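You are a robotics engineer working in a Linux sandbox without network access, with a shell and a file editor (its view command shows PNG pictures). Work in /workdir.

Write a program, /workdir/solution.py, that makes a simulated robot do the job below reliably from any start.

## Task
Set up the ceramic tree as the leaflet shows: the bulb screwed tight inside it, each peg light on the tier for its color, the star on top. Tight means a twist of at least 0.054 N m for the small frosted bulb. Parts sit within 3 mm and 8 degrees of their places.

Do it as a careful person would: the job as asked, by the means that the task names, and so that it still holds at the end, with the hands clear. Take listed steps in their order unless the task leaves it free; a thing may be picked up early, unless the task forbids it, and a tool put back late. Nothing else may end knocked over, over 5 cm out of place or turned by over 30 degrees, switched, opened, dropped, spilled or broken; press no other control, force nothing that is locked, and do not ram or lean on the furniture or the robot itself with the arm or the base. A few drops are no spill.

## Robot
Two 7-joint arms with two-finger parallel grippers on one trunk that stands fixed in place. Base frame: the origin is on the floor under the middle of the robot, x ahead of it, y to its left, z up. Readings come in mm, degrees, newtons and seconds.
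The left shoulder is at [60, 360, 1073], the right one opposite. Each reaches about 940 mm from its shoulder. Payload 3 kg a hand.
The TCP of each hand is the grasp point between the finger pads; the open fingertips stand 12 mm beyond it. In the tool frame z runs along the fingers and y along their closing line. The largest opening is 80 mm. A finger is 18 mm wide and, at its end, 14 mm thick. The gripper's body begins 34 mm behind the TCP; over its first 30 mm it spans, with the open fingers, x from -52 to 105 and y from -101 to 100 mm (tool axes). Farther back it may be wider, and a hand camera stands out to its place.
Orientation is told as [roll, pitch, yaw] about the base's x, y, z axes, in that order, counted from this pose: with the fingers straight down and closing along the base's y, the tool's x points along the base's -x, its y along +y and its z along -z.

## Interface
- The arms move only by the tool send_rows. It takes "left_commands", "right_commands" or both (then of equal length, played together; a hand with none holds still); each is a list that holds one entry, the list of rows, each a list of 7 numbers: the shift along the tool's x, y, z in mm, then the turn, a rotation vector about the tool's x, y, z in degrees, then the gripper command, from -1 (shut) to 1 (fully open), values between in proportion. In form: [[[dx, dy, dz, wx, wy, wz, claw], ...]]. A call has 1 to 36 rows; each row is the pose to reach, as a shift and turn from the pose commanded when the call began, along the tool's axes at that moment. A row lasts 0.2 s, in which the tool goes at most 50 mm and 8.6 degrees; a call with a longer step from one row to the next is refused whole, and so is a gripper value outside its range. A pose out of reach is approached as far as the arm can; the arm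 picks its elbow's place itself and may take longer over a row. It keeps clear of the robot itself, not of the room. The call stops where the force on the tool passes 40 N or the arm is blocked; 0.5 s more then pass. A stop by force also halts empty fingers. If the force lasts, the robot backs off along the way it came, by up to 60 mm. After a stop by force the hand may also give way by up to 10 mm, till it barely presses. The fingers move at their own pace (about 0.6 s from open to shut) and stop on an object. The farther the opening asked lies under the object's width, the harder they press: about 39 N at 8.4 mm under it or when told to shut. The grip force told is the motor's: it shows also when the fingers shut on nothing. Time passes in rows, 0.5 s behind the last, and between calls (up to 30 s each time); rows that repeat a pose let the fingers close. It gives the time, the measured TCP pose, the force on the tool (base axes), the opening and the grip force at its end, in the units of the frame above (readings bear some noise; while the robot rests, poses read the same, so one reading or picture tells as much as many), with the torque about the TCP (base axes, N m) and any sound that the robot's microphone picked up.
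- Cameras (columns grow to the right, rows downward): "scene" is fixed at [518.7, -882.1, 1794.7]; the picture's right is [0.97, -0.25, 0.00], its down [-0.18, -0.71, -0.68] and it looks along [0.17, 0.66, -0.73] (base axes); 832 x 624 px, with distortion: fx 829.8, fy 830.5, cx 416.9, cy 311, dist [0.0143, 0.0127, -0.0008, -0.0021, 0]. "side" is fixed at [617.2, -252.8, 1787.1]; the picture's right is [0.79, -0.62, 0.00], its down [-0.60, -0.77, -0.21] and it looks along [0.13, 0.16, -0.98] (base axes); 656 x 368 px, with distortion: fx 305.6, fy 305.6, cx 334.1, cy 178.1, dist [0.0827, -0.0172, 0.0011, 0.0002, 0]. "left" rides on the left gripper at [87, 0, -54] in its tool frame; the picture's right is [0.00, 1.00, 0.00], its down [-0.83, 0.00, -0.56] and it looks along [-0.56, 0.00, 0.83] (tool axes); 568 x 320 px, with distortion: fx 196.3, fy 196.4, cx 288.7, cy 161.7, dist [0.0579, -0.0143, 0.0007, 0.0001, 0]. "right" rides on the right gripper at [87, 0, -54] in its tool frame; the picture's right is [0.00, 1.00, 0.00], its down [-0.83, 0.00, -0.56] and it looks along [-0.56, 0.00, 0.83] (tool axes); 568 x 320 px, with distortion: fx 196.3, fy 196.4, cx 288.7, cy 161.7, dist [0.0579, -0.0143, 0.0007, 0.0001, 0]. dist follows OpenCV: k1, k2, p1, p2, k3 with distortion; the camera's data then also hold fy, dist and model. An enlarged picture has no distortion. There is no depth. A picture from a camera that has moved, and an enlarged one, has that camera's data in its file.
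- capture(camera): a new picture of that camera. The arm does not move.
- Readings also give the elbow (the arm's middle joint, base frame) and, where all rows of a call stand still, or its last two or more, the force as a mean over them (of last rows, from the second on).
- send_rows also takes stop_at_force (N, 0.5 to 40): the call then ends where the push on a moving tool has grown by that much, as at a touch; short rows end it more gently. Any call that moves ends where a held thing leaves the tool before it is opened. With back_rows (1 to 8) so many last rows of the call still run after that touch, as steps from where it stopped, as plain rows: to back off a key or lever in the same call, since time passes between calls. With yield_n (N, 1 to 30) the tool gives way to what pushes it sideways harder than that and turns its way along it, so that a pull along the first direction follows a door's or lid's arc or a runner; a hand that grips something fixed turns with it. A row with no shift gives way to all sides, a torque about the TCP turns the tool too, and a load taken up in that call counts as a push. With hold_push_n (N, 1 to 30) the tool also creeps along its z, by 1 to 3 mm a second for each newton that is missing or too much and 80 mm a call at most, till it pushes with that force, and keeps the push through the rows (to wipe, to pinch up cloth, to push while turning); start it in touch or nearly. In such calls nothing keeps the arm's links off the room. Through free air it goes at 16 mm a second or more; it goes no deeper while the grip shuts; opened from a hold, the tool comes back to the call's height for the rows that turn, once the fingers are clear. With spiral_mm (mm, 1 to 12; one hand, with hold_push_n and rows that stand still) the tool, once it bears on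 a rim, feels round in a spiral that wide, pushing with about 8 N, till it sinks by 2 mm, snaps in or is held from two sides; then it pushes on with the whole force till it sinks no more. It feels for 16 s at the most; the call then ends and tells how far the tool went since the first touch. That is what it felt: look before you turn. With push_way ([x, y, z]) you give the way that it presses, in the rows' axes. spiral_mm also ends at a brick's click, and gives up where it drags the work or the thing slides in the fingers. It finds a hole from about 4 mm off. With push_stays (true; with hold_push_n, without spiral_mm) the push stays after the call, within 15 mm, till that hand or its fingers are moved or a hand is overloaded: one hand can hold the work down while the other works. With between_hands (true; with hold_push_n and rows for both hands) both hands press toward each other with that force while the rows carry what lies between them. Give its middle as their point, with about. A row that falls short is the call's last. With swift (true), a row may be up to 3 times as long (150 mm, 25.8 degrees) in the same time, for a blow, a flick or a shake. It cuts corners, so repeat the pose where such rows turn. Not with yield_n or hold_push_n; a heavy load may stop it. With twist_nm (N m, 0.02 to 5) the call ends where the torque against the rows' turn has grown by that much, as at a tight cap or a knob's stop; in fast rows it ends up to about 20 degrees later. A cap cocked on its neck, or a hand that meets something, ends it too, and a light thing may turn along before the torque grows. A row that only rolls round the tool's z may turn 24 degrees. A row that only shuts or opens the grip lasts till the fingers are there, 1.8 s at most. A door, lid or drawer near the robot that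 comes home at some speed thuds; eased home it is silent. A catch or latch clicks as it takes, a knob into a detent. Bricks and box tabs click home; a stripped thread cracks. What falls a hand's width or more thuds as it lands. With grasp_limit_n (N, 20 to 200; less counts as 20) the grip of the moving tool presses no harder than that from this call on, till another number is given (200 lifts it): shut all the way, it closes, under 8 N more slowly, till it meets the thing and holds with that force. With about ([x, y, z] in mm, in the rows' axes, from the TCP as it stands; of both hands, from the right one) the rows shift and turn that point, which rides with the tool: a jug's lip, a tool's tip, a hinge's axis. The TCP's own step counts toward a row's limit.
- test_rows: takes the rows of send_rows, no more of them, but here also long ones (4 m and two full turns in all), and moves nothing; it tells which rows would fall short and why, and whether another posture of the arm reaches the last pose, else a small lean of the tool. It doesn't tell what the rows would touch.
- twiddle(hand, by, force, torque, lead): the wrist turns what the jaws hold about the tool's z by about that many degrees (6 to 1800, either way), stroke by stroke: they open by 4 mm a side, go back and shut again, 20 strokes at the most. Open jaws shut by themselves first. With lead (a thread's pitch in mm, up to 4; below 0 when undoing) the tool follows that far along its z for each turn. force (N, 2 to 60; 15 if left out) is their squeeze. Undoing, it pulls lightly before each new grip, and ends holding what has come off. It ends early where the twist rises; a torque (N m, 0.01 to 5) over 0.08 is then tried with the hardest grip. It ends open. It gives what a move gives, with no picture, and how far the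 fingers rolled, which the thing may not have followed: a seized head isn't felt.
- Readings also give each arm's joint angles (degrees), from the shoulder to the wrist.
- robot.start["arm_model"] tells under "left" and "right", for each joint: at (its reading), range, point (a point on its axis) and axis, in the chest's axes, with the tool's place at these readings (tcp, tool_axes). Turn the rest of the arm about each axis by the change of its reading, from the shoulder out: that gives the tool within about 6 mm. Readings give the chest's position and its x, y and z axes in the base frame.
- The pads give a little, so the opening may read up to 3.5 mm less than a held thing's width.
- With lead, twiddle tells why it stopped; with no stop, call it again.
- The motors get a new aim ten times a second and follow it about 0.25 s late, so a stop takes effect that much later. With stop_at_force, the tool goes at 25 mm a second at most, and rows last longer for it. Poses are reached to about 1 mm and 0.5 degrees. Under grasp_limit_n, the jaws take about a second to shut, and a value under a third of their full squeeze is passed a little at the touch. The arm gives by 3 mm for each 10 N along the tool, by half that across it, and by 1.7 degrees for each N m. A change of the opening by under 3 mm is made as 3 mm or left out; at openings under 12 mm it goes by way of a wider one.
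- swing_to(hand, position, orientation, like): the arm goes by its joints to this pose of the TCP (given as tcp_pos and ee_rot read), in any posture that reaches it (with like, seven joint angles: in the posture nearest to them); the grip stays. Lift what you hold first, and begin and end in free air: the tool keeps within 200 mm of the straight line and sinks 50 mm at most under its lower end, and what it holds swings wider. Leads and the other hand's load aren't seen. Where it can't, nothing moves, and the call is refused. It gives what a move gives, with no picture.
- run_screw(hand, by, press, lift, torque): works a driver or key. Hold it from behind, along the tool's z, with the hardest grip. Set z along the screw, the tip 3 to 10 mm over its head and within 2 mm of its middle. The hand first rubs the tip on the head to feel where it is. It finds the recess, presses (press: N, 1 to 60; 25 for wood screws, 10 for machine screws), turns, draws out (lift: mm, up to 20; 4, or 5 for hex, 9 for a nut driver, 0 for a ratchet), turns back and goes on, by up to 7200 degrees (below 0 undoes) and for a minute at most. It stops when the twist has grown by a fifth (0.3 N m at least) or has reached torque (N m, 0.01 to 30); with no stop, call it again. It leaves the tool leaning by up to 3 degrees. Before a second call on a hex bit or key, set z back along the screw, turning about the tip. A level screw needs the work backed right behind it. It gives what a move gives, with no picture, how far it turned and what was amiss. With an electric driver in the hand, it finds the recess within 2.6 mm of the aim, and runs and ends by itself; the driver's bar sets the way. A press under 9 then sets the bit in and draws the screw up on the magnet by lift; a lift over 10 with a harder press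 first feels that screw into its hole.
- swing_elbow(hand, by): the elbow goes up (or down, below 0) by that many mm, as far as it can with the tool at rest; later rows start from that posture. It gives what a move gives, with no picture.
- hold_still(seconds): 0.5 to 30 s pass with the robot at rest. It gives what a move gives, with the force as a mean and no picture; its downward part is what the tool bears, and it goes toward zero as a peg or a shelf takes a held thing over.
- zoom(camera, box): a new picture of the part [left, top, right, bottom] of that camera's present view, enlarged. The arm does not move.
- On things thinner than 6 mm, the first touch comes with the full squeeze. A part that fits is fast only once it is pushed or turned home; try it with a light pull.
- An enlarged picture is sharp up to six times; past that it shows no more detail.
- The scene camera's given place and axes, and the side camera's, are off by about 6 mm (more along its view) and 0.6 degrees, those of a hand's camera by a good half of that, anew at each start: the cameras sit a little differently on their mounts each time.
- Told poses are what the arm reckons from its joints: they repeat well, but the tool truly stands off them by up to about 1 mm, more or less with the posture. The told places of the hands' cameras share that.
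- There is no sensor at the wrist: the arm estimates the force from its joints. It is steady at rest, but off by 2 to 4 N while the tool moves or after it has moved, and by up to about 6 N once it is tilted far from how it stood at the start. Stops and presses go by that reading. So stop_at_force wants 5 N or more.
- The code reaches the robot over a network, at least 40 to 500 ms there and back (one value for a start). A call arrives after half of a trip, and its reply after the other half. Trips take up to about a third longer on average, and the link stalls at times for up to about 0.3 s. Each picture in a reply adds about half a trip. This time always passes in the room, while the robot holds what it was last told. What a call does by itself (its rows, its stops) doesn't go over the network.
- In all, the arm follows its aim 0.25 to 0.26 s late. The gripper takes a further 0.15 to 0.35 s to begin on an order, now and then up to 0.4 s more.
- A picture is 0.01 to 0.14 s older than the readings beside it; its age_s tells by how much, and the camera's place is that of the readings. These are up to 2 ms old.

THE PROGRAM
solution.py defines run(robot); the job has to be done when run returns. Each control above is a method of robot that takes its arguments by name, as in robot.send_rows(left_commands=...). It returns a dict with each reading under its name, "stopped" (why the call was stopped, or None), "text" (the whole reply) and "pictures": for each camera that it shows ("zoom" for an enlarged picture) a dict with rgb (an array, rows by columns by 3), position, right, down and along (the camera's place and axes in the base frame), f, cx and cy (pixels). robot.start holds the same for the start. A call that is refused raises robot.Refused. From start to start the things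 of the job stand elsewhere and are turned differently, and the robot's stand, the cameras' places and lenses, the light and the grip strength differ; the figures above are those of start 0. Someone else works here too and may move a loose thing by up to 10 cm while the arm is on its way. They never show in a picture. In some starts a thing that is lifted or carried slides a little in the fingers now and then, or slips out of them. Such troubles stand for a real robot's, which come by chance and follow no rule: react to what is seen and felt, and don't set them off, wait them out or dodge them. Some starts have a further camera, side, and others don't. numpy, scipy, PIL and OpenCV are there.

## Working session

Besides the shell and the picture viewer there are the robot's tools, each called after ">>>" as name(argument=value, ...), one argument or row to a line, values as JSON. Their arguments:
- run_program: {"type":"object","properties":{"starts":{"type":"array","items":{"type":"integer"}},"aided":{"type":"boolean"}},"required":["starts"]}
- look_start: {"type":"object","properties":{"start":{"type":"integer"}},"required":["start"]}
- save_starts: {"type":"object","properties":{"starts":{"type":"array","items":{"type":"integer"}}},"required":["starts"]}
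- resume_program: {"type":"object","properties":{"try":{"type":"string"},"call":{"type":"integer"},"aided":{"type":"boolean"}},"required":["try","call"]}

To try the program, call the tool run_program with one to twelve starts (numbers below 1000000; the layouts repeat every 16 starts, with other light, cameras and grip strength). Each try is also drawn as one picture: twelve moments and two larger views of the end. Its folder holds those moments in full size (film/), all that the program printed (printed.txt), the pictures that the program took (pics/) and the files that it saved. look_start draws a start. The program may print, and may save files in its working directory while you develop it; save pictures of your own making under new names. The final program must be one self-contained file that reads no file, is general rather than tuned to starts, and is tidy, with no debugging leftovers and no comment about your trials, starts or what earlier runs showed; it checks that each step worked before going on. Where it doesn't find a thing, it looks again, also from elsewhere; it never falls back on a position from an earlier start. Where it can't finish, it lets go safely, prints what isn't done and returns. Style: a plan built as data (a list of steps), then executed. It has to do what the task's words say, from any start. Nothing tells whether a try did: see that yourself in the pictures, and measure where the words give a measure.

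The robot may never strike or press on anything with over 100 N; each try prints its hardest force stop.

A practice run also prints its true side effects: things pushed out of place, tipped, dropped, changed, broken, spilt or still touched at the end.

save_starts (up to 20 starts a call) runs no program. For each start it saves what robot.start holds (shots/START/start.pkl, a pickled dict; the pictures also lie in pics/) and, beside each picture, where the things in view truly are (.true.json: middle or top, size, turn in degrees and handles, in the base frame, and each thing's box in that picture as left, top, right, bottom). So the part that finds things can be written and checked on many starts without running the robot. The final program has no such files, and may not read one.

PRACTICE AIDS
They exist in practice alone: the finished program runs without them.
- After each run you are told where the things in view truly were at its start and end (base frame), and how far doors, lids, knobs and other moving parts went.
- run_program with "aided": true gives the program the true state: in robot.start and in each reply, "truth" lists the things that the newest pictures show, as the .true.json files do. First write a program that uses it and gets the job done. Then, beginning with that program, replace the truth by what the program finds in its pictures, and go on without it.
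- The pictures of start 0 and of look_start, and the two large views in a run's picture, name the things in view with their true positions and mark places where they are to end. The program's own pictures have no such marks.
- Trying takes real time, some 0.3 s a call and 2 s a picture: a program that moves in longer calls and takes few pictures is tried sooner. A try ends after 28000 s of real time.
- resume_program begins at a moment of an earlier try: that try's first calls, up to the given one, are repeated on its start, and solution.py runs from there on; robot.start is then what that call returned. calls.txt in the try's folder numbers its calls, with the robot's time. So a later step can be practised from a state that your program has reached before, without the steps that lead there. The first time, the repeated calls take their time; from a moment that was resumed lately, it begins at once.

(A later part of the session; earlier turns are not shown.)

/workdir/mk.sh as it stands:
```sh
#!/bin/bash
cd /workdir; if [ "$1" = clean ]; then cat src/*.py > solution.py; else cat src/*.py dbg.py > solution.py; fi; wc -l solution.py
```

```bash
cd /workdir && sed -n 1,300p src/g_job.py
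```

```text
# ------------------------------------------------------------------------------------------------ the job

# Where the left hand takes its overviews, as (x, y, z, pitch, yaw) from under its shoulder; the right one mirrors them.
# Each further round is gone through only if the rounds before it did not show all parts.
OVERVIEWS = [
    [(540, -30, 27, 0, 0), (540, -250, 27, 0, 0), (670, -160, 7, 12, 0)],
    [(640, 80, 27, 0, -50), (660, -300, 17, -12, -35), (480, -140, 27, 8, 0)],
]
MOST_ACTS = 250
MOST_TROUBLES = 10      # in a row, with no part gained


class Job:
    def __init__(self, robot):
        self.hands = [Hand(robot, name) for name in ("left", "right")]
        self.scene = Scene(self.hands)
        self.site = None
        self.calibrated = self.surveyed = self.tight = self.inspected = False

    # .......................................................................................... getting about

    def travel(self, hand, tool):
        load = load_balls(hand.load.kind, hand.grasp) if hand.load else None
        if self.scene.ground is None:
            stops = [tool]
        else:
            stops = self.scene.space(hand.load).route(hand, hand.grip, hand.tool, tool, load)
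        if stops is None:
            raise Trouble("there is no free way")
        hand.way_out = []
        hand.move(*stops, speed=HANDLING[hand.load.kind].speed if hand.load else 45)

    def go_home(self, hand):
        if not hand.at_home():
            self.travel(hand, hand.home)
            hand.ease_posture()

    def make_way_for(self, hand):
        for other in self.hands:
            if other is not hand:
                self.go_home(other)

    # .......................................................................................... seeing

    def calibrate(self):
        """Raises both hands over everything and finds how their cameras sit."""
        for hand in self.hands:
            hand.opening = 50
            hand.move(shifted(hand.tool, max(hand.home[2, 3] - hand.tool[2, 3], 0) * UP), hand.home)
            hand.ease_posture()
        for hand in self.hands:
            for tool in self.overviews(hand, OVERVIEWS[0] + OVERVIEWS[1]):
                hand.move(tool)
                if hand.calibrate():
                    break
            self.go_home(hand)
        self.calibrated = True

    @staticmethod
    def overviews(hand, places):
        return [tool_frame(hand.shoulder + [x, y * hand.side, z], (0, pitch, yaw * hand.side))
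                for x, y, z, pitch, yaw in places]

    def survey(self):
        """Finds all parts anew, and looks from more places while one is missing; the socket may hide the bulb."""
        views = []
        for places in OVERVIEWS:
            for hand in self.hands:
                self.make_way_for(hand)
                for tool in self.overviews(hand, places):
                    self.travel(hand, tool)
                    views.append(hand.zoom(WIDE_BOX))
            if self.identify(views):
                break
        if self.scene.ground is None:
            raise Trouble("the stand and the tree are not in sight")
        if not any(part.kind == "bulb" for part in self.scene.parts):
            stand = self.scene.one("stand")
            self.scene.parts.append(Part("bulb", stand.pose @ frame(BULB_LOOSE * UP), stand))
        self.surveyed = True

    def identify(self, views):
        """Brings the scene up to date with the overviews, and tells whether they show all parts."""
        scene = self.scene
        stand = search_stand(views, np.arange(600, 900, 3) if scene.ground is None else scene.ground.height + np.arange(-3, 13, 3))
        if stand is None and scene.ground is None:
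            return False
        table = stand.pose[2, 3] if scene.ground is None else scene.ground.height
        tree = search_tree(views, table + np.array([0, BOARD_LOW, TREE_SEAT]), [stand] if stand else [])
        if tree is None:
            return False
        self.renew(stand, tree, table)
        for kind, count in COUNTS.items():
            missing = count - sum(part.kind == kind for part in scene.parts)
            scene.parts += search(kind, missing, views, scene.parts, table, (-6, 230 if scene.ground else 28))
        if scene.ground is None:
            lows = [part.lowest() for part in scene.parts if abs(part.lowest() - table) < 7]
            scene.ground = Ground(views, scene.parts, (table + np.median(lows)) / 2)
        scene.ground.follow_boards(views, scene.parts)
        scene.level(scene.ground.height)
        for part in scene.loose(*COUNTS):
            scene.note_if_seated(part)
        return len(scene.parts) == 2 + sum(COUNTS.values())

    def renew(self, stand, tree, table):
        """Takes over newly found poses of the stand and the tree, with all that is set into them, and forgets the rest."""
        scene = self.scene
        scene.parts = [part for part in scene.parts if part.base or part.kind not in COUNTS] or [stand, tree]
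        old_stand, old_tree = scene.one("stand"), scene.one("tree")
        if scene.riders(old_tree) and abs(wrapped(yaw_of(tree.pose) - yaw_of(old_tree.pose))) > 90:
            tree.pose = tree.pose @ frame(yaw=180)
        old_tree.base = old_stand if abs(tree.pose[2, 3] - table - TREE_SEAT) < 4.5 else None
        if old_tree.base:
            scene.set_pose(old_stand, shifted(old_stand.pose, (place_of(tree.pose) - place_of(old_stand.pose)) * [1, 1, 0]))
        elif stand:
            scene.set_pose(old_stand, stand.pose)
        scene.set_pose(old_tree, tree.pose)

    def locate(self, part, views, reach, play=2.0):
        """Corrects a part's pose from close views, and searches round it if they don't show it there."""
        parts, table = self.scene.parts, self.scene.ground.height
        pose, agreed = fit_resting(views, part, parts, table, play, reach)
        if agreed < 0.65 and (part.base is None or part.kind in BIG_PARTS):
            found = search_near(views, part, parts, table)
            other, more = fit_resting(views, part, parts, table, 2.0, 3.0, found) if found else (pose, 0)
            if more > agreed + 0.15:
                pose, agreed = other, more
        if agreed < 0.5:
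            raise Trouble(f"the {part.kind} part is not where it was")
        self.scene.set_pose(part, pose)

    def check_load(self, hand, view):
        """Corrects how the held part lies in the fingers."""
        part = Part(hand.load.kind, view.tool @ hand.grasp)
        firm = (0.7, 0.5, 0.7, 0.5, 0.5, 1) if part.kind in BIG_PARTS else (1, 0.3, 1, 1, 1, 1)
        guesses = [Guess(part.pose, firm, 3.0), Guess(part.pose, (4, 0.5, 4, 2, 8, 2), 8.0, 0.12)]
        pose, agreed = fit_part([view], part, guesses, self.scene.riders(hand.load), held=True)
        if agreed < 0.45:
            raise Trouble(f"the {part.kind} part has slid in the fingers")
        hand.grasp = inv(view.tool) @ pose

    @staticmethod
    def look_at(hand, part, margin):
        pose = hand.tool @ hand.grasp if part is hand.load else part.pose
        return hand.look(carry(pose, part.shape.balls[:, :3]), margin)

    @staticmethod
    def look_at_seat(hand, seat):
        """A picture of the held part and of what lies round its seat."""
        held = Part(hand.load.kind, hand.tool @ hand.grasp)
        return hand.look(np.vstack([carry(seat, ring(25, STEM, 6)), *held.hulls()]), 6)

    def look_round(self, part):
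        """Close views of a small part from two sides."""
        views = []
        for hand, tool in self.scene.vantages(part):
            self.make_way_for(hand)
            self.travel(hand, tool)
            views.append(self.look_at(hand, part, 20))
        return views

    def unexamined(self):
        return [part for part in self.scene.loose(*COUNTS) if not (part.upright or part.examined)]

    def examine(self):
        """Finds out just how one of the lying parts lies."""
        part = self.unexamined()[0]
        views = self.look_round(part)
        if views:
            self.locate(part, views, 5.0, 3.0)
        part.examined = True

    def peek(self, hand, part, tools):
        """Corrects a part's pose from the first of these tool poses at which there is room."""
        costs = self.scene.space().cost(hand, hand.grip, np.array(tools), [(0, 0)])
        self.travel(hand, tools[np.argmax(costs < costs.min() + 0.3)])
        self.locate(part, [self.look_at(hand, part, 8)], 5.0)

    # .......................................................................................... handling

    def reach_for(self, move):
        """Brings the open fingers round a part, looking twice on the way; gives up if the part is not as planned."""
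        hand, part, planned, views = move.hand, move.part, move.take, []
        mark = part.base if part.kind == "bulb" and part.base else part
        hand.grip, hand.opening = move.grip, move.grip.opening
        self.travel(hand, backed(planned, LOOKS[0]))
        for back, reach, speed in ((LOOKS[1], 5.0, 25), (0, 2.5, 10)):
            views.append(self.look_at(hand, mark, 8))
            self.locate(mark, views, reach)
            if max(apart(move.take, planned)) > 8:
                return False
            hand.move(backed(move.take, back), speed=speed, exact=not back)
        return True

    def pick(self, move):
        """Shuts the fingers on the part that they stand round, and lifts it."""
        hand, part, grip, scene = move.hand, move.part, move.grip, self.scene
        hand.set_fingers(0, grasp_limit_n=HANDLING[part.kind].force)
        if not grip.width - 3.5 < hand.width < grip.width + 3 + abs(grip.skew) / 8:
            raise Trouble(f"the fingers missed the {part.kind} part")
        if abs(part.lowest() - scene.ground.height) < 4.4 and part.upright:
            scene.level(0.7 * scene.ground.height + 0.3 * part.lowest())
        hand.load, hand.source = part, (hand.tool, part.pose)
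        hand.grasp = inv(move.spin @ grip.tool) if grip.skew else inv(hand.tool) @ part.pose
        hand.move(backed(hand.tool, rise=lift_of(move)), speed=10)

    def bring_over(self, hand, goal, hover):
        """Carries the held part to where its goal is in sight, and sees how it lies in the fingers."""
        self.travel(hand, first_aim(goal @ inv(hand.grasp), hand.load.kind, hover))
        self.check_load(hand, self.look_at(hand, hand.load, 8))

    def hold_over(self, hand, goal, height, speed, lead_in=False, exact=False):
        """Brings the held part to this height above its goal."""
        over = backed(goal @ inv(hand.grasp), rise=height)
        if self.scene.space(hand.load).arm_gaps(hand, hand.grip, over[None])[0] < -3:
            raise Trouble(f"there is no room to set the {hand.load.kind} part down as it is held")
        way = [backed(over, *stop) for stop in LEAD_IN[::2] if lead_in and hand.load.kind not in BIG_PARTS]
        hand.move(*way[:1], over, speed=speed, exact=exact)
        if lead_in:
            hand.way_out = [over, *way]

    def set_down(self, hand, goal, hover):
        """Sets the held part on the table, or the tree on its stand."""
        self.bring_over(hand, goal, hover)
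        self.hold_over(hand, goal, hover, 20, lead_in=True, exact=True)
        self.hold_over(hand, goal, -0.3, 6 if hover > 20 else 3)
        if hand.miss(goal @ inv(hand.grasp)) > 4:
            raise Trouble(f"the {hand.load.kind} part did not go all the way down")
        self.let_go(hand, goal)

    def insert(self, hand, base, seat):
        """Aims the held part at its hole by sight, feels its way in, and lets it go; `seat` is in the base's frame."""
        hover, probe, drop = HANDLING[hand.load.kind].heights
        self.bring_over(hand, base.pose @ seat, hover)
        views = [self.look_at_seat(hand, base.pose @ seat)]
        self.locate(base, views, 4.0, 1.5)
        self.hold_over(hand, base.pose @ seat, hover, 20, lead_in=True)
        ahead = unit((place_of(hand.tool) - views[0].eye) * [1, 1, 0])
        for nudge in (0, -1.8, 1.8, -3.5, 3.5):
            view = self.look_at_seat(hand, base.pose @ seat)
            self.check_load(hand, view)
            self.locate(base, [*views, view], 2.5, 1.0)
            goal = shifted(base.pose @ seat, nudge * ahead)
            self.hold_over(hand, goal, hover, 10)
            self.hold_over(hand, goal, probe, 3)
            if self.height_over(hand, base, seat) < probe + 2.7:
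                self.hold_over(hand, goal, drop, 3)
                self.let_go(hand, base.pose @ seat)
                return
            self.hold_over(hand, goal, hover, 5)
            views = []
        raise Trouble(f"the {hand.load.kind} part does not go into its hole")

    def height_over(self, hand, base, seat):
        """How far the held part is above its seat, though it may have slid and the base given way under it."""
        view = self.look_at_seat(hand, base.pose @ seat)
        held, base_pose = Part(hand.load.kind, view.tool @ hand.grasp), base.pose
        pose, _ = fit_part([view], held, [Guess(held.pose, (1, 0.3, 1, 1, 1, 1), 4.0)], held=True, sunk=True)
        if base.kind == "tree":
            base_pose, _ = fit_part([view], base, [Guess(base.pose, (1.5, 1.5, 1.5, 3, 3, 1), 4.0)], self.scene.parts)
        return (inv(base_pose @ seat) @ pose)[2, 3]

    def let_go(self, hand, pose):
        self.scene.set_pose(hand.load, pose)
        hand.load.examined, hand.load, hand.way_out = False, None, []
        hand.set_fingers(hand.grip.opening)
        hand.move(backed(hand.tool, RETREAT), speed=20)

    def sits_well(self, views, part):
        """Whether the pictures show a part in its seat."""
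        lean = 0.6 if part.kind in BIG_PARTS else 3
        guess = Guess(part.pose, (1, 1, 2, lean, lean, 2), 3.0)
        pose, agreed = fit_part(views, part, [guess], self.scene.parts, sunk=True)
        error = inv(part.pose) @ pose
        return agreed > 0.5 and norm(place_of(error)) < 4.5 and error[2, 3] < 2.7 and tilt_of(error) < 7

    def confirm(self, part):
        """Takes a closer look at a part that does not seem to be in its seat."""
        views = [] if part.kind in BIG_PARTS else self.look_round(part)
        if not (views and self.sits_well(views, part)):
            part.base = None
            raise Trouble(f"the {part.kind} part is not in its seat")

    def choose(self, moves):
        """The first of the moves that has a free way and that the arm can follow."""
        for move in moves[:8]:
            self.make_way_for(move.hand)
            way = self.scene.way(move)
            if way and move.hand.can_follow(way):
                return move
        return None

    def transfer(self, moves):
        """Carries out the best of the moves, and tells whether there was one."""
        move = self.choose(moves)
        if move is None:
            return False
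        hand, part = move.hand, move.part
```

```bash
cd /workdir && sed -n 300,560p src/g_job.py; cat dbg.py
```

```text
        hand, part = move.hand, move.part
        if part.kind == "tree" and part.base is None:
            seat = inv(move.base.pose) @ move.goal
            self.peek(hand, move.base, [backed(move.give, rise=rise) for rise in range(-100, 61, 40)])
            move.goal = frame(place_of(move.base.pose @ seat), yaw=yaw_of(move.goal))
        level = self.scene.ground.height
        with hand.minding(move.take):
            if not self.reach_for(move):
                return True
            self.pick(move)
        with hand.minding(move.give):
            self.place(move, self.scene.ground.height - level)
        return True

    def place(self, move, rise):
        """Sets the held part down and sees how it rests; the table is `rise` higher than the plan took it to be."""
        hand, part, base, goal = move.hand, move.part, move.base, move.goal @ inv(move.spin)
        if part.base and part.kind == "tree":
            self.set_down(hand, frame(place_of(part.pose), yaw=yaw_of(goal)), move.hover)
        elif base is None or part.kind == "tree":
            self.set_down(hand, shifted(goal, rise * UP), move.hover)
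        else:
            self.insert(hand, base, inv(shifted(base.pose, -rise * UP)) @ goal)
        part.base = base
        view = self.look_at(hand, part, 12 if base else 20)
        if base and not self.sits_well([view], part):
            self.confirm(part)
        if base is None or part.kind == "tree":
            self.locate(part, [view], 3.0)

    def park(self, part, avoid=()):
        return self.transfer(self.scene.parking_moves(part, self.site, avoid))

    def unblock(self, part, places, possible):
        """Parks a small part that keeps something from being possible, and tells whether it did."""
        small = [other for other in self.scene.loose("bulb", *PEG_COLOURS) if other is not part]
        small.sort(key=lambda other: min(norm(other.middle - place) for place in places))
        for count in range(1, min(len(small), 6) + 1):
            with self.scene.supposing(without=small[:count]):
                if not possible():
                    continue
            return any(self.park(other, places) for other in reversed(small[:count]))
        return False

    def recover(self):
        """Puts down what is held, frees the hands and has the table surveyed again."""
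        self.surveyed = self.inspected = False
        for hand in self.hands:
            if hand.load and hand.width > 3:
                self.put_back(hand)
            hand.load = None
            if not hand.at_home():
                with suppress(Trouble):
                    hand.set_fingers(max(hand.opening, hand.grip.opening))
                    if hand.tool[2, 3] < hand.home[2, 3] - 60:
                        hand.move(backed(hand.tool, 35), speed=15)

    def put_back(self, hand):
        """Sets the held part down where it came from, or else at a free spot near there."""
        with suppress(Trouble):
            hand.move(*hand.way_out or [hand.tool], speed=6)
        for tool in self.scene.resting_places(hand):
            with suppress(Trouble):
                above = backed(tool, rise=5 if hand.load.base else HANDLING[hand.load.kind].lift)
                if hand.miss(above) > 25:
                    self.travel(hand, above)
                hand.move(above, tool, speed=6)
                return

    # .......................................................................................... the steps

    def at_site(self):
        if self.site is None or self.mounted("tree"):
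            return self.mounted("tree")
        return norm((self.site - place_of(self.scene.one("stand").pose))[:2]) < 15

    def mounted(self, kind):
        return sum(part.kind == kind and part.base is not None for part in self.scene.parts) == COUNTS.get(kind, 1)

    def bring_stand(self):
        """Clears a site within reach of both arms and sets the stand there."""
        scene, stand = self.scene, self.scene.one("stand")
        if self.site is None:
            self.site = scene.choose_site()
            return
        self.site[2] = scene.ground.height
        goals = frame(self.site) @ SPINS
        under = [part for part in scene.loose("bulb", *PEG_COLOURS)
                 if cdist(part.balls()[:, :2], self.site[None, :2]).min() < 80]
        if under:
            self.clear(under)
        elif not (any(self.park(part) for part in self.stranded()) or self.transfer(scene.moves(stand, goals))
                  or self.unblock(stand, [stand.middle, self.site], lambda: scene.moves(stand, goals))):
            self.site = None
            raise Trouble("the stand can't be moved")

    def stranded(self):
        """The pegs that could not be picked up any more once the tree stands at the site."""
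        scene, pegs, stranded = self.scene, self.scene.loose(*PEG_COLOURS), []
        with scene.finished(self.site):
            for peg in pegs:
                with scene.supposing(without=[other for other in pegs if other is not peg]):
                    if not scene.ready(peg):
                        stranded.append(peg)
        return stranded

    def clear(self, parts):
        """Parks one of these parts, or else one that is in their way."""
        scene = self.scene
        if not (any(self.park(part) for part in parts) or any(
                self.unblock(part, [part.middle], lambda: any(scene.holds(part, direct=False))) for part in parts)):
            raise Trouble(f"the {parts[0].kind} part can't be picked up")

    def mount(self, kind):
        """Sets one more part of this kind into its seat, or makes that possible; tight moves come last."""
        scene = self.scene
        base, _ = scene.seats(kind)
        parts = sorted(scene.loose(kind), key=lambda part: norm(part.middle - base.middle))
        if not parts:
            raise Trouble(f"no loose {kind} part is in sight")
        for limit in (TIGHT, np.inf):
            if any(self.transfer(scene.seat_moves(part, limit)) for part in parts):
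                return
            turned = scene.best_turn(parts, limit) if base.kind == "tree" else None
            if turned is not None and self.transfer(scene.moves(base, turned[None], base.base)):
                return
        if not any(self.unblock(part, [part.middle, base.middle], lambda: scene.seat_moves(part)) for part in parts):
            self.clear(parts)

    def mount_tree(self):
        if not any(self.park(part) for part in self.stranded()):
            self.mount("tree")

    def screw_bulb(self):
        """Runs the bulb in, then tightens it with a push that keeps the stand from turning along."""
        stand, bulb = self.scene.one("stand"), self.scene.one("bulb")
        moves = self.scene.screw_moves()
        if not moves:
            raise Trouble("there is no room to turn the bulb")
        hand = moves[0].hand
        self.make_way_for(hand)
        with hand.minding(moves[0].take):
            if not self.reach_for(moves[0]):
                return
            start, excess = moves[0].take, bulb.pose[2, 3] - stand.pose[2, 3] - BULB_HOME
            left = min(excess + 1.5, BULB_LOOSE - BULB_HOME) / BULB_LEAD * 360
            for _ in range(3):
                if left > 100:
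                    reply = hand.call("twiddle", hand=hand.name, by=float(left), force=12, lead=BULB_LEAD)
                    left -= abs(reply["fingers rolled"])
                    hand.move(shifted(start, (place_of(hand.tool) - place_of(start)) * UP), exact=True)
            tight = any(self.tighten(hand, backed(start, -excess)) > 1.3 * BULB_TWIST for _ in range(6))
            self.scene.set_pose(bulb, stand.pose @ frame(BULB_HOME * UP))
            hand.move(backed(hand.tool, LOOKS[0]), speed=25)
            self.locate(stand, [self.look_at(hand, stand, 15)], 4.0)
            if self.bulb_excess() > 3 or not tight:
                raise Trouble("the bulb is not tight yet")
        self.tight = True

    def bulb_excess(self):
        """How far the bulb stands out of the socket, as seen from the side."""
        stand, bulb = self.scene.one("stand"), self.scene.one("bulb")
        guesses = [Guess(shifted(bulb.pose, rise * UP), (1.5, 1.5, 2, 0, 0, 0), 3.0) for rise in (0, 4, 8)]
        pose, agreed = fit_part(self.look_round(bulb), bulb, guesses, self.scene.parts, sunk=True)
        if agreed < 0.4:
            bulb.base = None
            raise Trouble("the bulb is not in the socket")
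        bulb.pose = frame([*place_of(stand.pose)[:2], pose[2, 3]])
        return pose[2, 3] - self.scene.ground.height - BULB_HOME

    @staticmethod
    def tighten(hand, start):
        """Turns the bulb on, at most till the lightly shut fingers slip, and gives the twist that they had on it."""
        hand.move(start, exact=True)
        hand.set_fingers(0, grasp_limit_n=22)
        hand.send([[0, 0, 0, 0, 0, turn, -1] for turn in range(5, 121, 5)], hold_push_n=7)
        twist = hand.reading("ft_torque")[2]
        hand.set_fingers(SCREW_GRIP.opening)
        return twist - hand.reading("ft_torque")[2]

    def inspect(self):
        """Looks the finished tree over from both sides."""
        scene, views = self.scene, []
        tree = scene.one("tree")
        for hand in self.hands:
            self.make_way_for(hand)
            for x, y, yaw in ((-60, 0, 0), (0, 90, -70)):
                tool = tool_frame(place_of(tree.pose) + [x, y * hand.side, 320], (0, 0, yaw * hand.side))
                if np.isfinite(hand.strain(tool)):
                    self.travel(hand, tool)
                    views.append(hand.look(np.vstack(hulls_of([tree, *scene.riders(tree)])), 10))
        doubtful = []
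        for view in views:
            self.locate(tree, [view], 5.0)
            doubtful.append({part for part in scene.riders(tree) if not self.sits_well([view], part)})
        for part in set.intersection(*doubtful) if doubtful else ():
            self.confirm(part)
        self.inspected = True

    def hands_clear(self):
        return all(hand.at_home() for hand in self.hands)

    def clear_hands(self):
        for hand in self.hands:
            self.go_home(hand)

    def progress(self):
        return self.tight + sum(part.base is not None for part in self.scene.parts)


@dataclass
class Step:
    name: str
    done: callable
    act: callable


def plan_for(job):
    """The steps in the leaflet's order.  Each act does one piece of its step, and the first step not done comes next."""
    def mounting(name, kind):
        return Step(name, lambda: job.mounted(kind), lambda: job.mount(kind))

    return [
        Step("calibrate the hand cameras", lambda: job.calibrated, job.calibrate),
        Step("find the parts", lambda: job.surveyed, job.survey),
        Step("look closely at the parts that lie", lambda: not job.unexamined(), job.examine),
        Step("set the stand within reach", job.at_site, job.bring_stand),
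        mounting("set the bulb into the socket", "bulb"),
        Step("screw the bulb tight", lambda: job.tight, job.screw_bulb),
        Step("set the tree on the stand", lambda: job.mounted("tree"), job.mount_tree),
        *[mounting(f"set the {colour} pegs into their tier", colour) for colour in PEG_COLOURS],
        mounting("set the star on top", "star"),
        Step("look the tree over", lambda: job.inspected, job.inspect),
        Step("take the hands away", job.hands_clear, job.clear_hands),
    ]


def run(robot):
    job = Job(robot)
    plan, progress, troubles = plan_for(job), 0, 0
    for _ in range(MOST_ACTS):
        step = next((step for step in plan if not step.done()), None)
        if step is None or troubles > MOST_TROUBLES:
            break
        try:
            step.act()
        except Trouble as trouble:
            print(f"Could not {step.name}: {trouble}.")
            troubles += 1
            job.recover()
        if job.progress() > progress:
            progress, troubles = job.progress(), 0
    with suppress(Trouble):
        job.clear_hands()
    left = [step.name for step in plan if not step.done()]
    print(f"Not done: {'; '.join(left)}." if left else "The tree is set up.")


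# ======== debugging harness
import pickle, time, traceback
np.set_printoptions(precision=1, suppress=True, linewidth=200)
_F = open("dbg.txt", "w"); _V = []; _S = dict(calls=0, truth=[], job=None, t0=time.time(), clock=0)
def _p(*a):
    print(f"[{_S['calls']:4d} {_S['clock']:6.1f}]", *a, file=_F); _F.flush()
def _kind(n):
    k = [c for c in ('red', 'yellow', 'blue', 'stand', 'star', 'bulb') if c in n]; return k[0] if k else 'tree'
_H = {'stand': 24, 'tree': 98.5, 'star': 29.5, 'bulb': 26.5}
def _err(kind, pose):
    c = carry(pose, _H.get(kind, 19.5) * UP)
    T = [t for t in _S['truth'] if _kind(t['name']) == kind]
    if not T: return ''
    t = min(T, key=lambda t: norm(c - t['centre']))
    return f"ERR {c - t['centre']} tilt {tilt_of(pose):.1f}/{t['tilt']}" + (f" yaw {yaw_of(pose):.1f}/{t['yaw']}" if kind in ('tree', 'star', 'stand') else '')
_W = {}
def _watch(T):
    j = _S['job']
    for name in {t['name'] for t in T}:
        new = [np.array(t['centre'], float) for t in T if t['name'] == name]; old = _W.setdefault(name, []); n = COUNTS.get(_kind(name), 1)
        for c in new:
            if not any(norm(c - o) < 2.5 for o in old):
                gone = [k for k, o in enumerate(old) if not any(norm(o - x) < 2.5 for x in new)]
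                if len(old) < n or not gone: old.append(c); continue
                k = min(gone, key=lambda k: norm(old[k] - c)); d = min(norm(c - place_of(h.tool)) for h in j.hands)
                if not any(h.load and (h.load.kind == _kind(name) or h.load.kind in BIG_PARTS) for h in j.hands) and norm(c - old[k]) > 4: _p('  WORLD', name, old[k], '->', c, 'tcp dist %.0f' % d)
                old[k] = c
_call = Hand.call
def call(self, control, **a):
    _S['calls'] += 1
    r = _call(self, control, **a)
    _S['clock'] = r.get('clock', _S['clock'])
    if r.get('truth'): _S['truth'] = r['truth']; _watch(r['truth'])
    if control not in ('zoom', 'test_rows'):
        o = {k: v for k, v in a.items() if not k.endswith('commands')}
        _p('    ', control, self.name[0], place_of(self.tool), orientation_of(self.tool), 'w', self.width, 'F', self.reading('contact_force'), 'Tz', self.reading('ft_torque')[2], o or '', r.get('stopped') or '', [l for l in r['text'].split('\n') if 'sound' in l or 'heard' in l] or '')
    if control == 'twiddle': _p({k: v for k, v in r.items() if not k.startswith(('left', 'right', 'chest', 'text', 'truth'))})
    if control == 'test_rows' and any('short' in k for k in r): _p('   test_rows', r['text'][:300])
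    return r
Hand.call = call
_zoom = Hand.zoom
def zoom(self, box):
    v = _zoom(self, box); v.n = _S['calls']; j = _S['job']; P = j.scene.parts
    _V.append(dict(n=v.n, hand=self.name, camera=v.camera, tool=v.tool, gain=self.gain, opening=v.opening, load=v.load, truth=_S['truth'], grasp=self.grasp if self.load else None,
                   held=P.index(self.load) if self.load in P else None, parts=[(p.kind, p.pose, P.index(p.base) if p.base else None) for p in P]))
    return v
Hand.zoom = zoom
_fit = fit_part
def fit_part(views, part, *a, **k):
    pose, q = _fit(views, part, *a, **k)
    who = [f.name for f in traceback.extract_stack(limit=4)[:-1] if f.name != 'fit_resting'][-1]
    if not who.startswith('search'):
        d = inv(part.pose) @ pose
        _p('  fit', who, part.kind, [v.n for v in views], 'q %.2f' % q, 'moved', Part(part.kind, pose).middle - part.middle, 'turn', Rotation.from_matrix(pose[:3, :3] @ part.pose[:3, :3].T).as_rotvec(degrees=True), _err(part.kind, pose))
    return pose, q
_pick = Job.reach_for
def pick(self, m):
    T = m.take; G = m.goal @ m.grip.tool
    _p('MOVE', m.hand.name, m.part.kind, 'seat' if m.base else 'park', 'up' if m.part.upright else 'lying', place_of(T), orientation_of(T), '->', place_of(G), orientation_of(G), 'cost %.2f' % m.cost, 'skew', m.grip.skew, 'w', m.grip.width)
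    r = _pick(self, m)
    if not r: _p('REPLAN')
    return r
Job.reach_for = pick
_move = Hand.move
def move(self, *stops, **k):
    _move(self, *stops, **k)
    if self.miss(stops[-1]) > 1.0: _p('      miss', place_of(self.tool) - place_of(stops[-1]))
Hand.move = move
def _logged(name):
    f = getattr(Job, name)
    def g(*a):
        r = f(*a[1:]) if name == 'tighten' else f(*a); _p('  ', name.upper(), '%.3f' % r); return r
    setattr(Job, name, g)
_logged('height_over'); _logged('tighten'); _logged('bulb_excess')
_id = Job.identify
def identify(self, views):
    t = time.time(); r = _id(self, views)
    _p('IDENTIFY', r, len(self.scene.parts), 'table', self.scene.ground and self.scene.ground.height, '%.0fs' % (time.time() - t))
    g = self.scene.ground
    if g: _p('      boards', [(place_of(b.pose)[:2], round(yaw_of(b.pose)), b.half) for b in g.boards])
    if r and 'first' not in _S: _S['first'] = ([(p.kind, p.pose) for p in self.scene.parts], {**g.__dict__, 'boards': [dict(b.__dict__) for b in g.boards]})
    for p in self.scene.parts: _p('     ', p.kind, p.middle, 'tilt %.0f' % tilt_of(p.pose), 'on ' + p.base.kind if p.base else '')
    return r
Job.identify = identify
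_rec = Job.recover
def recover(self):
    _p('TROUBLE', ' | '.join(f'{f.name}:{f.lineno}' for f in traceback.extract_tb(__import__('sys').exc_info()[2])), __import__('sys').exc_info()[1]); _rec(self)
Job.recover = recover
_init = Job.__init__
def init(self, robot):
    _S['job'] = self; _init(self, robot)
Job.__init__ = init
_run = run
def run(robot):
    try: _run(robot)
    except Exception: _p(traceback.format_exc()); print(traceback.format_exc()[-900:])
    finally:
        j = _S['job']; g = j.scene.ground
        pickle.dump(dict(views=_V, ground=g and {**g.__dict__, 'boards': [b.__dict__ for b in g.boards]}, first=_S.get('first'), mounts={h.name: (h.told_mount, h.mount) for h in j.hands}), open('dbg.pkl', 'wb'))
        _p('END real %.0fs cpu %.0fs' % (time.time() - _S['t0'], time.process_time()))
```

```bash
cd /workdir && ./mk.sh && python -c "import solution" ; rm -f dbg.txt
```

```text
2181 solution.py
```

>>> run_program(
  starts=[1603,1606,1607,1612,1600,1605],
  aided=true,
)

```text
start 1603: the program ran to its end; ended at 1101 s after 614 calls; force stops 0; side effects: none; picture: runs/018_start1603/film.png
truly, at the start (base frame, mm): white tree stand middle [848.0, 74.0, 774.0], turned -133.0 degrees; green ceramic tree middle [782.0, 289.0, 857.0], turned -102.0 degrees; red peg light middle [647.0, -208.0, 769.0], turned 59.0 degrees; red peg light middle [819.0, -268.0, 769.0], turned 103.0 degrees; red peg light middle [656.0, 4.0, 769.0], turned -15.0 degrees; red peg light middle [725.0, -120.0, 780.0], turned 180.0 degrees; red peg light middle [645.0, -256.0, 769.0], turned -9.0 degrees; yellow peg light middle [719.0, 99.0, 769.0], turned 109.0 degrees; yellow peg light middle [775.0, -120.0, 780.0], turned 180.0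 degrees; yellow peg light middle [562.0, 82.0, 769.0], turned 164.0 degrees; yellow peg light middle [725.0, -170.0, 780.0], turned -180.0 degrees; blue peg light middle [577.0, -110.0, 769.0], turned 147.0 degrees; blue peg light middle [603.0, 21.0, 769.0], turned -71.0 degrees; blue peg light middle [775.0, -170.0, 780.0], turned -180.0 degrees; gold tree star middle [619.0, 281.0, 791.0], turned -89.0 degrees; small frosted bulb middle [616.0, 197.0, 761.0], turned -66.0 degrees
truly, at the end (base frame, mm): white tree stand middle [703.0, 114.0, 774.0], turned 170.0 degrees; green ceramic tree middle [704.0, 115.0, 882.0], turned 110.0 degrees; red peg light middle [700.0, 192.0, 830.0], turned -118.0 degrees; red peg light middle [659.0, 49.0, 830.0], turned 98.0 degrees; red peg light middle [628.0, 136.0, 830.0], turned -106.0 degrees; red peg light middle [776.0, 141.0, 830.0], turned 80.0 degrees; red peg light middle [751.0, 53.0, 830.0], turned -180.0 degrees; yellow peg light middle [678.0, 62.0, 876.0], turned 98.0 degrees; yellow peg light middle [728.0, 167.0, 876.0], turned 112.0 degrees; yellow peg light middle [651.0, 139.0, 876.0], turned 140.0 degrees; yellow peg light middle [755.0, 90.0, 876.0], turned 20.0 degrees; blue peg light middle [740.0, 127.0, 920.0], turned 77.0 degrees; blue peg light middle [674.0, 139.0, 920.0], turned -171.0 degrees; blue peg light middle [696.0, 76.0, 920.0], turned -160.0 degrees; gold tree star middle [703.0, 114.0, 999.0], turned -70.0 degrees; small frosted bulb middle [703.0, 114.0, 811.0], turned -95.0 degrees
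Could not set the bulb into the socket: the bulb part is not where it was.
Could not set the red pegs into their tier: the red part is not in its seat.
Could not set the yellow pegs into their tier: the yellow part does not go into its hole.
The tree is set up.

start 1606: the program ran to its end; ended at 1232 s after 621 calls; force stops 0; side effects: none; picture: runs/018_start1606/film.png
truly, at the start (base frame, mm): white tree stand middle [849.0, 17.0, 774.0], turned -70.0 degrees; green ceramic tree middle [778.0, 242.0, 857.0], turned -87.0 degrees; red peg light middle [632.0, -313.0, 769.0], turned -105.0 degrees; red peg light middle [759.0, -93.0, 769.0], turned 140.0 degrees; red peg light middle [624.0, -212.0, 769.0], turned -135.0 degrees; red peg light middle [725.0, -220.0, 780.0], turned 180.0 degrees; red peg light middle [630.0, 76.0, 769.0], turned 151.0 degrees; yellow peg light middle [623.0, -91.0, 769.0], turned 144.0 degrees; yellow peg light middle [775.0, -220.0, 780.0], turned 180.0 degrees; yellow peg light middle [710.0, -76.0, 769.0], turned 58.0 degrees; yellow peg light middle [725.0, -270.0, 780.0], turned 180.0 degrees; blue peg light middle [735.0, 93.0, 769.0], turned -127.0 degrees; blue peg light middle [819.0, -324.0, 769.0], turned -49.0 degrees; blue peg light middle [775.0, -270.0, 780.0], turned 180.0 degrees; gold tree star middle [631.0, 190.0, 791.0], turned -87.0 degrees; small frosted bulb middle [571.0, 323.0, 761.0], turned -174.0 degrees
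truly, at the end (base frame, mm): white tree stand middle [740.0, 29.0, 774.0], turned -180.0 degrees; green ceramic tree middle [741.0, 30.0, 882.0], turned 123.0 degrees; red peg light middle [712.0, -44.0, 830.0], turned -112.0 degrees; red peg light middle [720.0, 104.0, 830.0], turned -11.0 degrees; red peg light middle [662.0, 34.0, 830.0], turned -141.0 degrees; red peg light middle [806.0, 71.0, 830.0], turned 62.0 degrees; red peg light middle [800.0, -21.0, 830.0], turned 6.0 degrees; yellow peg light middle [728.0, -28.0, 876.0], turned 117.0 degrees; yellow peg light middle [753.0, 86.0, 876.0], turned 17.0 degrees; yellow peg light middle [684.0, 41.0, 876.0], turned 16.0 degrees; yellow peg light middle [797.0, 17.0, 876.0], turned 32.0 degrees; blue peg light middle [773.0, 50.0, 920.0], turned 43.0 degrees; blue peg light middle [706.0, 47.0, 920.0], turned -153.0 degrees; blue peg light middle [742.0, -10.0, 920.0], turned -175.0 degrees; gold tree star middle [740.0, 29.0, 999.0], turned -56.0 degrees; small frosted bulb middle [740.0, 29.0, 811.0], turned 22.0 degrees
Could not set the red pegs into their tier: the red part is not in its seat.
Could not set the red pegs into their tier: the red part is not in its seat.
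Could not set the blue pegs into their tier: the blue part slipped out of the fingers.
Could not set the blue pegs into their tier: the right arm was held up.
The tree is set up.

start 1607: the program ran to its end; ended at 1082 s after 563 calls; force stops 0; side effects: none; picture: runs/018_start1607/film.png
truly, at the start (base frame, mm): white tree stand middle [862.0, 96.0, 774.0], turned -39.0 degrees; green ceramic tree middle [782.0, 361.0, 857.0], turned -46.0 degrees; red peg light middle [590.0, 137.0, 769.0], turned -94.0 degrees; red peg light middle [627.0, -213.0, 769.0], turned -98.0 degrees; red peg light middle [679.0, -16.0, 769.0], turned 18.0 degrees; red peg light middle [725.0, -120.0, 780.0], turned 180.0 degrees; red peg light middle [793.0, -253.0, 769.0], turned -158.0 degrees; yellow peg light middle [618.0, -159.0, 769.0], turned 0.0 degrees; yellow peg light middle [775.0, -120.0, 780.0], turned 180.0 degrees; yellow peg light middle [632.0, 145.0, 769.0], turned 14.0 degrees; yellow peg light middle [725.0, -170.0, 780.0], turned 180.0 degrees; blue peg light middle [584.0, -203.0, 769.0], turned 71.0 degrees; blue peg light middle [562.0, 107.0, 769.0], turned 24.0 degrees; blue peg light middle [775.0, -170.0, 780.0], turned 180.0 degrees; gold tree star middle [627.0, 320.0, 791.0], turned -99.0 degrees; small frosted bulb middle [707.0, 73.0, 761.0], turned 98.0 degrees
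truly, at the end (base frame, mm): white tree stand middle [731.0, 82.0, 774.0], turned -108.0 degrees; green ceramic tree middle [729.0, 84.0, 882.0], turned -108.0 degrees; red peg light middle [684.0, 20.0, 830.0], turned -84.0 degrees; red peg light middle [804.0, 107.0, 830.0], turned 130.0 degrees; red peg light middle [656.0, 108.0, 830.0], turned -16.0 degrees; red peg light middle [730.0, 161.0, 830.0], turned 150.0 degrees; red peg light middle [776.0, 20.0, 830.0], turned -112.0 degrees; yellow peg light middle [782.0, 109.0, 876.0], turned -124.0 degrees; yellow peg light middle [678.0, 57.0, 876.0], turned -153.0 degrees; yellow peg light middle [704.0, 135.0, 876.0], turned 26.0 degrees; yellow peg light middle [756.0, 32.0, 876.0], turned -138.0 degrees; blue peg light middle [759.0, 109.0, 920.0], turned 31.0 degrees; blue peg light middle [693.0, 96.0, 920.0], turned -54.0 degrees; blue peg light middle [738.0, 45.0, 920.0], turned -153.0 degrees; gold tree star middle [730.0, 83.0, 999.0], turned -106.0 degrees; small frosted bulb middle [731.0, 82.0, 811.0], turned 167.0 degrees
Could not set the stand within reach: the bulb part is not where it was.
Could not set the red pegs into their tier: the red part is not where it was.
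Could not set the star on top: the star part is not in its seat.
The tree is set up.

start 1612: the program ran to its end; ended at 1158 s after 588 calls; force stops 1, the hardest at 40 N; side effects: none; picture: runs/018_start1612/film.png
truly, at the start (base frame, mm): white tree stand middle [829.0, 50.0, 774.0], turned -72.0 degrees; green ceramic tree middle [751.0, 294.0, 857.0], turned -112.0 degrees; red peg light middle [656.0, -67.0, 769.0], turned -98.0 degrees; red peg light middle [639.0, 77.0, 769.0], turned -30.0 degrees; red peg light middle [586.0, -156.0, 769.0], turned 67.0 degrees; red peg light middle [725.0, -170.0, 780.0], turned 180.0 degrees; red peg light middle [675.0, 101.0, 769.0], turned 8.0 degrees; yellow peg light middle [561.0, -126.0, 769.0], turned -128.0 degrees; yellow peg light middle [775.0, -170.0, 780.0], turned 180.0 degrees; yellow peg light middle [669.0, 28.0, 769.0], turned 88.0 degrees; yellow peg light middle [725.0, -220.0, 780.0], turned -180.0 degrees; blue peg light middle [676.0, -13.0, 769.0], turned -37.0 degrees; blue peg light middle [617.0, -78.0, 769.0], turned 139.0 degrees; blue peg light middle [775.0, -220.0, 780.0], turned -180.0 degrees; gold tree star middle [619.0, 298.0, 791.0], turned -110.0 degrees; small frosted bulb middle [593.0, 427.0, 761.0], turned 162.0 degrees
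truly, at the end (base frame, mm): white tree stand middle [771.0, 78.0, 774.0], turned -108.0 degrees; green ceramic tree middle [683.0, 244.0, 809.0], turned -179.0 degrees; red peg light middle [595.0, 500.0, 756.0], turned 148.0 degrees; red peg light middle [699.0, 178.0, 756.0], turned -177.0 degrees; red peg light middle [586.0, -156.0, 769.0], turned 67.0 degrees; red peg light middle [781.0, 462.0, 769.0], turned 91.0 degrees; red peg light middle [621.0, 199.0, 756.0], turned -44.0 degrees; yellow peg light middle [561.0, -126.0, 769.0], turned -128.0 degrees; yellow peg light middle [760.0, -318.0, 769.0], turned 150.0 degrees; yellow peg light middle [669.0, 28.0, 769.0], turned 88.0 degrees; yellow peg light middle [725.0, -220.0, 780.0], turned -180.0 degrees; blue peg light middle [676.0, -13.0, 769.0], turned -37.0 degrees; blue peg light middle [617.0, -78.0, 769.0], turned 139.0 degrees; blue peg light middle [680.0, -320.0, 769.0], turned -180.0 degrees; gold tree star middle [618.0, 298.0, 791.0], turned -105.0 degrees; small frosted bulb middle [771.0, 78.0, 811.0], turned -88.0 degrees
Could not set the red pegs into their tier: the red part is not in its seat.
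Could not set the red pegs into their tier: the fingers missed the red part.
Could not set the red pegs into their tier: the red part is not in its seat.
Could not set the red pegs into their tier: the tree part is not where it was.
Could not set the red pegs into their tier: the red part is not where it was.
Could not set the red pegs into their tier: the red part is not where it was.
Could not set the red pegs into their tier: the red part is not where it was.
Could not set the red pegs into their tier: the red part is not where it was.
Could not set the red pegs into their tier: the red part is not where it was.
Could not set the red pegs into their tier: the red part is not where it was.
Could not set the red pegs into their tier: the red part is not where it was.
Could not set the red pegs into their tier: the red part is not where it was.
Not done: find the parts; set the red pegs into their tier; set the yellow pegs into their tier; set the blue pegs into their tier; set the star on top; look the tree over.

start 1600: the program ran to its end; ended at 2015 s after 922 calls; force stops 1, the hardest at 40 N; side effects: none; picture: runs/018_start1600/film.png
truly, at the start (base frame, mm): white tree stand middle [854.0, 13.0, 774.0], turned 37.0 degrees; green ceramic tree middle [774.0, 255.0, 857.0], turned -95.0 degrees; red peg light middle [592.0, -281.0, 769.0], turned 43.0 degrees; red peg light middle [748.0, -351.0, 769.0], turned -145.0 degrees; red peg light middle [851.0, -75.0, 756.0], turned -147.0 degrees; red peg light middle [719.0, -204.0, 780.0], turned 178.0 degrees; red peg light middle [840.0, -322.0, 769.0], turned 21.0 degrees; yellow peg light middle [587.0, -190.0, 769.0], turned 150.0 degrees; yellow peg light middle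 [769.0, -206.0, 780.0], turned 178.0 degrees; yellow peg light middle [681.0, -65.0, 769.0], turned -172.0 degrees; yellow peg light middle [717.0, -254.0, 780.0], turned 178.0 degrees; blue peg light middle [661.0, -21.0, 769.0], turned 113.0 degrees; blue peg light middle [573.0, -105.0, 756.0], turned -122.0 degrees; blue peg light middle [767.0, -256.0, 780.0], turned 178.0 degrees; gold tree star middle [622.0, 222.0, 791.0], turned -95.0 degrees; small frosted bulb middle [637.0, 363.0, 770.0], turned 170.0 degrees
truly, at the end (base frame, mm): white tree stand middle [682.0, 30.0, 774.0], turned -119.0 degrees; green ceramic tree middle [774.0, 255.0, 857.0], turned -95.0 degrees; red peg light middle [592.0, -281.0, 769.0], turned 43.0 degrees; red peg light middle [748.0, -351.0, 769.0], turned -145.0 degrees; red peg light middle [851.0, -75.0, 756.0], turned -147.0 degrees; red peg light middle [580.0, -360.0, 769.0], turned 162.0 degrees; red peg light middle [840.0, -322.0, 769.0], turned 21.0 degrees; yellow peg light middle [587.0, -190.0, 769.0], turned 150.0 degrees; yellow peg light middle [619.0, -420.0, 769.0], turned 163.0 degrees; yellow peg light middle [681.0, -65.0, 769.0], turned -172.0 degrees; yellow peg light middle [720.0, -420.0, 769.0], turned 162.0 degrees; blue peg light middle [659.0, -358.0, 769.0], turned 84.0 degrees; blue peg light middle [573.0, -105.0, 756.0], turned -122.0 degrees; blue peg light middle [760.0, -480.0, 769.0], turned 163.0 degrees; gold tree star middle [622.0, 222.0, 791.0], turned -95.0 degrees; small frosted bulb middle [710.0, 33.0, 796.0], turned -24.0 degrees
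Could not set the bulb into the socket: the bulb part is not where it was.
Could not set the bulb into the socket: the bulb part is not in its seat.
Could not screw the bulb tight: the bulb is not in the socket.
Could not screw the bulb tight: the bulb is not in the socket.
Could not screw the bulb tight: the bulb is not in the socket.
Could not screw the bulb tight: the bulb is not in the socket.
Could not set the stand within reach: the right arm was held up.
Could not screw the bulb tight: the bulb is not in the socket.
Could not screw the bulb tight: the bulb is not in the socket.
Could not set the stand within reach: the left arm was held up.
Could not set the stand within reach: the left arm was held up.
Could not set the stand within reach: the right arm was held up.
Could not set the stand within reach: the right arm was held up.
Not done: find the parts; set the stand within reach; screw the bulb tight; set the tree on the stand; set the red pegs into their tier; set the yellow pegs into their tier; set the blue pegs into their tier; set the star on top; look the tree over.

start 1605: the program ran to its end; ended at 1904 s after 912 calls; force stops 1, the hardest at 44 N; side effects: none; picture: runs/018_start1605/film.png
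truly, at the start (base frame, mm): white tree stand middle [820.0, 116.0, 774.0], turned 165.0 degrees; green ceramic tree middle [781.0, 360.0, 857.0], turned 3.0 degrees; red peg light middle [872.0, -47.0, 769.0], turned -28.0 degrees; red peg light middle [886.0, -77.0, 769.0], turned 19.0 degrees; red peg light middle [614.0, -217.0, 769.0], turned 109.0 degrees; red peg light middle [725.0, -120.0, 780.0], turned 180.0 degrees; red peg light middle [623.0, 143.0, 769.0], turned 80.0 degrees; yellow peg light middle [667.0, 69.0, 769.0], turned -135.0 degrees; yellow peg light middle [775.0, -120.0, 780.0], turned 180.0 degrees; yellow peg light middle [580.0, -113.0, 769.0], turned -132.0 degrees; yellow peg light middle [725.0, -170.0, 780.0], turned 180.0 degrees; blue peg light middle [692.0, -223.0, 769.0], turned -127.0 degrees; blue peg light middle [620.0, 76.0, 769.0], turned 33.0 degrees; blue peg light middle [775.0, -170.0, 780.0], turned 180.0 degrees; gold tree star middle [668.0, 319.0, 791.0], turned -86.0 degrees; small frosted bulb middle [769.0, 240.0, 761.0], turned 45.0 degrees
truly, at the end (base frame, mm): white tree stand middle [769.0, 110.0, 774.0], turned 118.0 degrees; green ceramic tree middle [769.0, 111.0, 882.0], turned 177.0 degrees; red peg light middle [883.0, -19.0, 756.0], turned -100.0 degrees; red peg light middle [719.0, 49.0, 830.0], turned 130.0 degrees; red peg light middle [773.0, 188.0, 830.0], turned -74.0 degrees; red peg light middle [811.0, 44.0, 830.0], turned 33.0 degrees; red peg light middle [844.0, 130.0, 830.0], turned -101.0 degrees; yellow peg light middle [667.0, 69.0, 769.0], turned -135.0 degrees; yellow peg light middle [780.0, -360.0, 769.0], turned -166.0 degrees; yellow peg light middle [580.0,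 -113.0, 769.0], turned -132.0 degrees; yellow peg light middle [680.0, -299.0, 769.0], turned 134.0 degrees; blue peg light middle [692.0, -223.0, 769.0], turned -127.0 degrees; blue peg light middle [620.0, 76.0, 769.0], turned 33.0 degrees; blue peg light middle [599.0, -301.0, 769.0], turned -180.0 degrees; gold tree star middle [667.0, 320.0, 791.0], turned -86.0 degrees; small frosted bulb middle [769.0, 110.0, 811.0], turned 130.0 degrees
Could not set the stand within reach: the red part has slid in the fingers.
Could not set the stand within reach: the yellow part has slid in the fingers.
Could not set the stand within reach: the yellow part has slid in the fingers.
Could not set the bulb into the socket: there is no room to set the bulb part down as it is held.
Could not set the bulb into the socket: there is no room to set the bulb part down as it is held.
Could not set the bulb into the socket: the bulb part has slid in the fingers.
Could not set the bulb into the socket: the bulb part is not in its seat.
Could not set the red pegs into their tier: the red part is not in its seat.
Could not set the red pegs into their tier: the red part is not in its seat.
Could not set the red pegs into their tier: the tree part is not in its seat.
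Could not set the red pegs into their tier: the red part can't be picked up.
Could not set the red pegs into their tier: the red part can't be picked up.
Could not set the red pegs into their tier: the red part can't be picked up.
Could not set the red pegs into their tier: the red part can't be picked up.
Could not set the red pegs into their tier: the red part can't be picked up.
Could not set the red pegs into their tier: the red part can't be picked up.
Could not set the red pegs into their tier: the red part can't be picked up.
Could not set the red pegs into their tier: the red part can't be picked up.
Could not set the red pegs into their tier: the red part can't be picked up.
Could not set the red pegs into their tier: the red part can't be picked up.
Could not set the red pegs into their tier: the red part can't be picked up.
Not done: find the parts; set the red pegs into their tier; set the yellow pegs into their tier; set the blue pegs into their tier; set the star on top; look the tree over.
```

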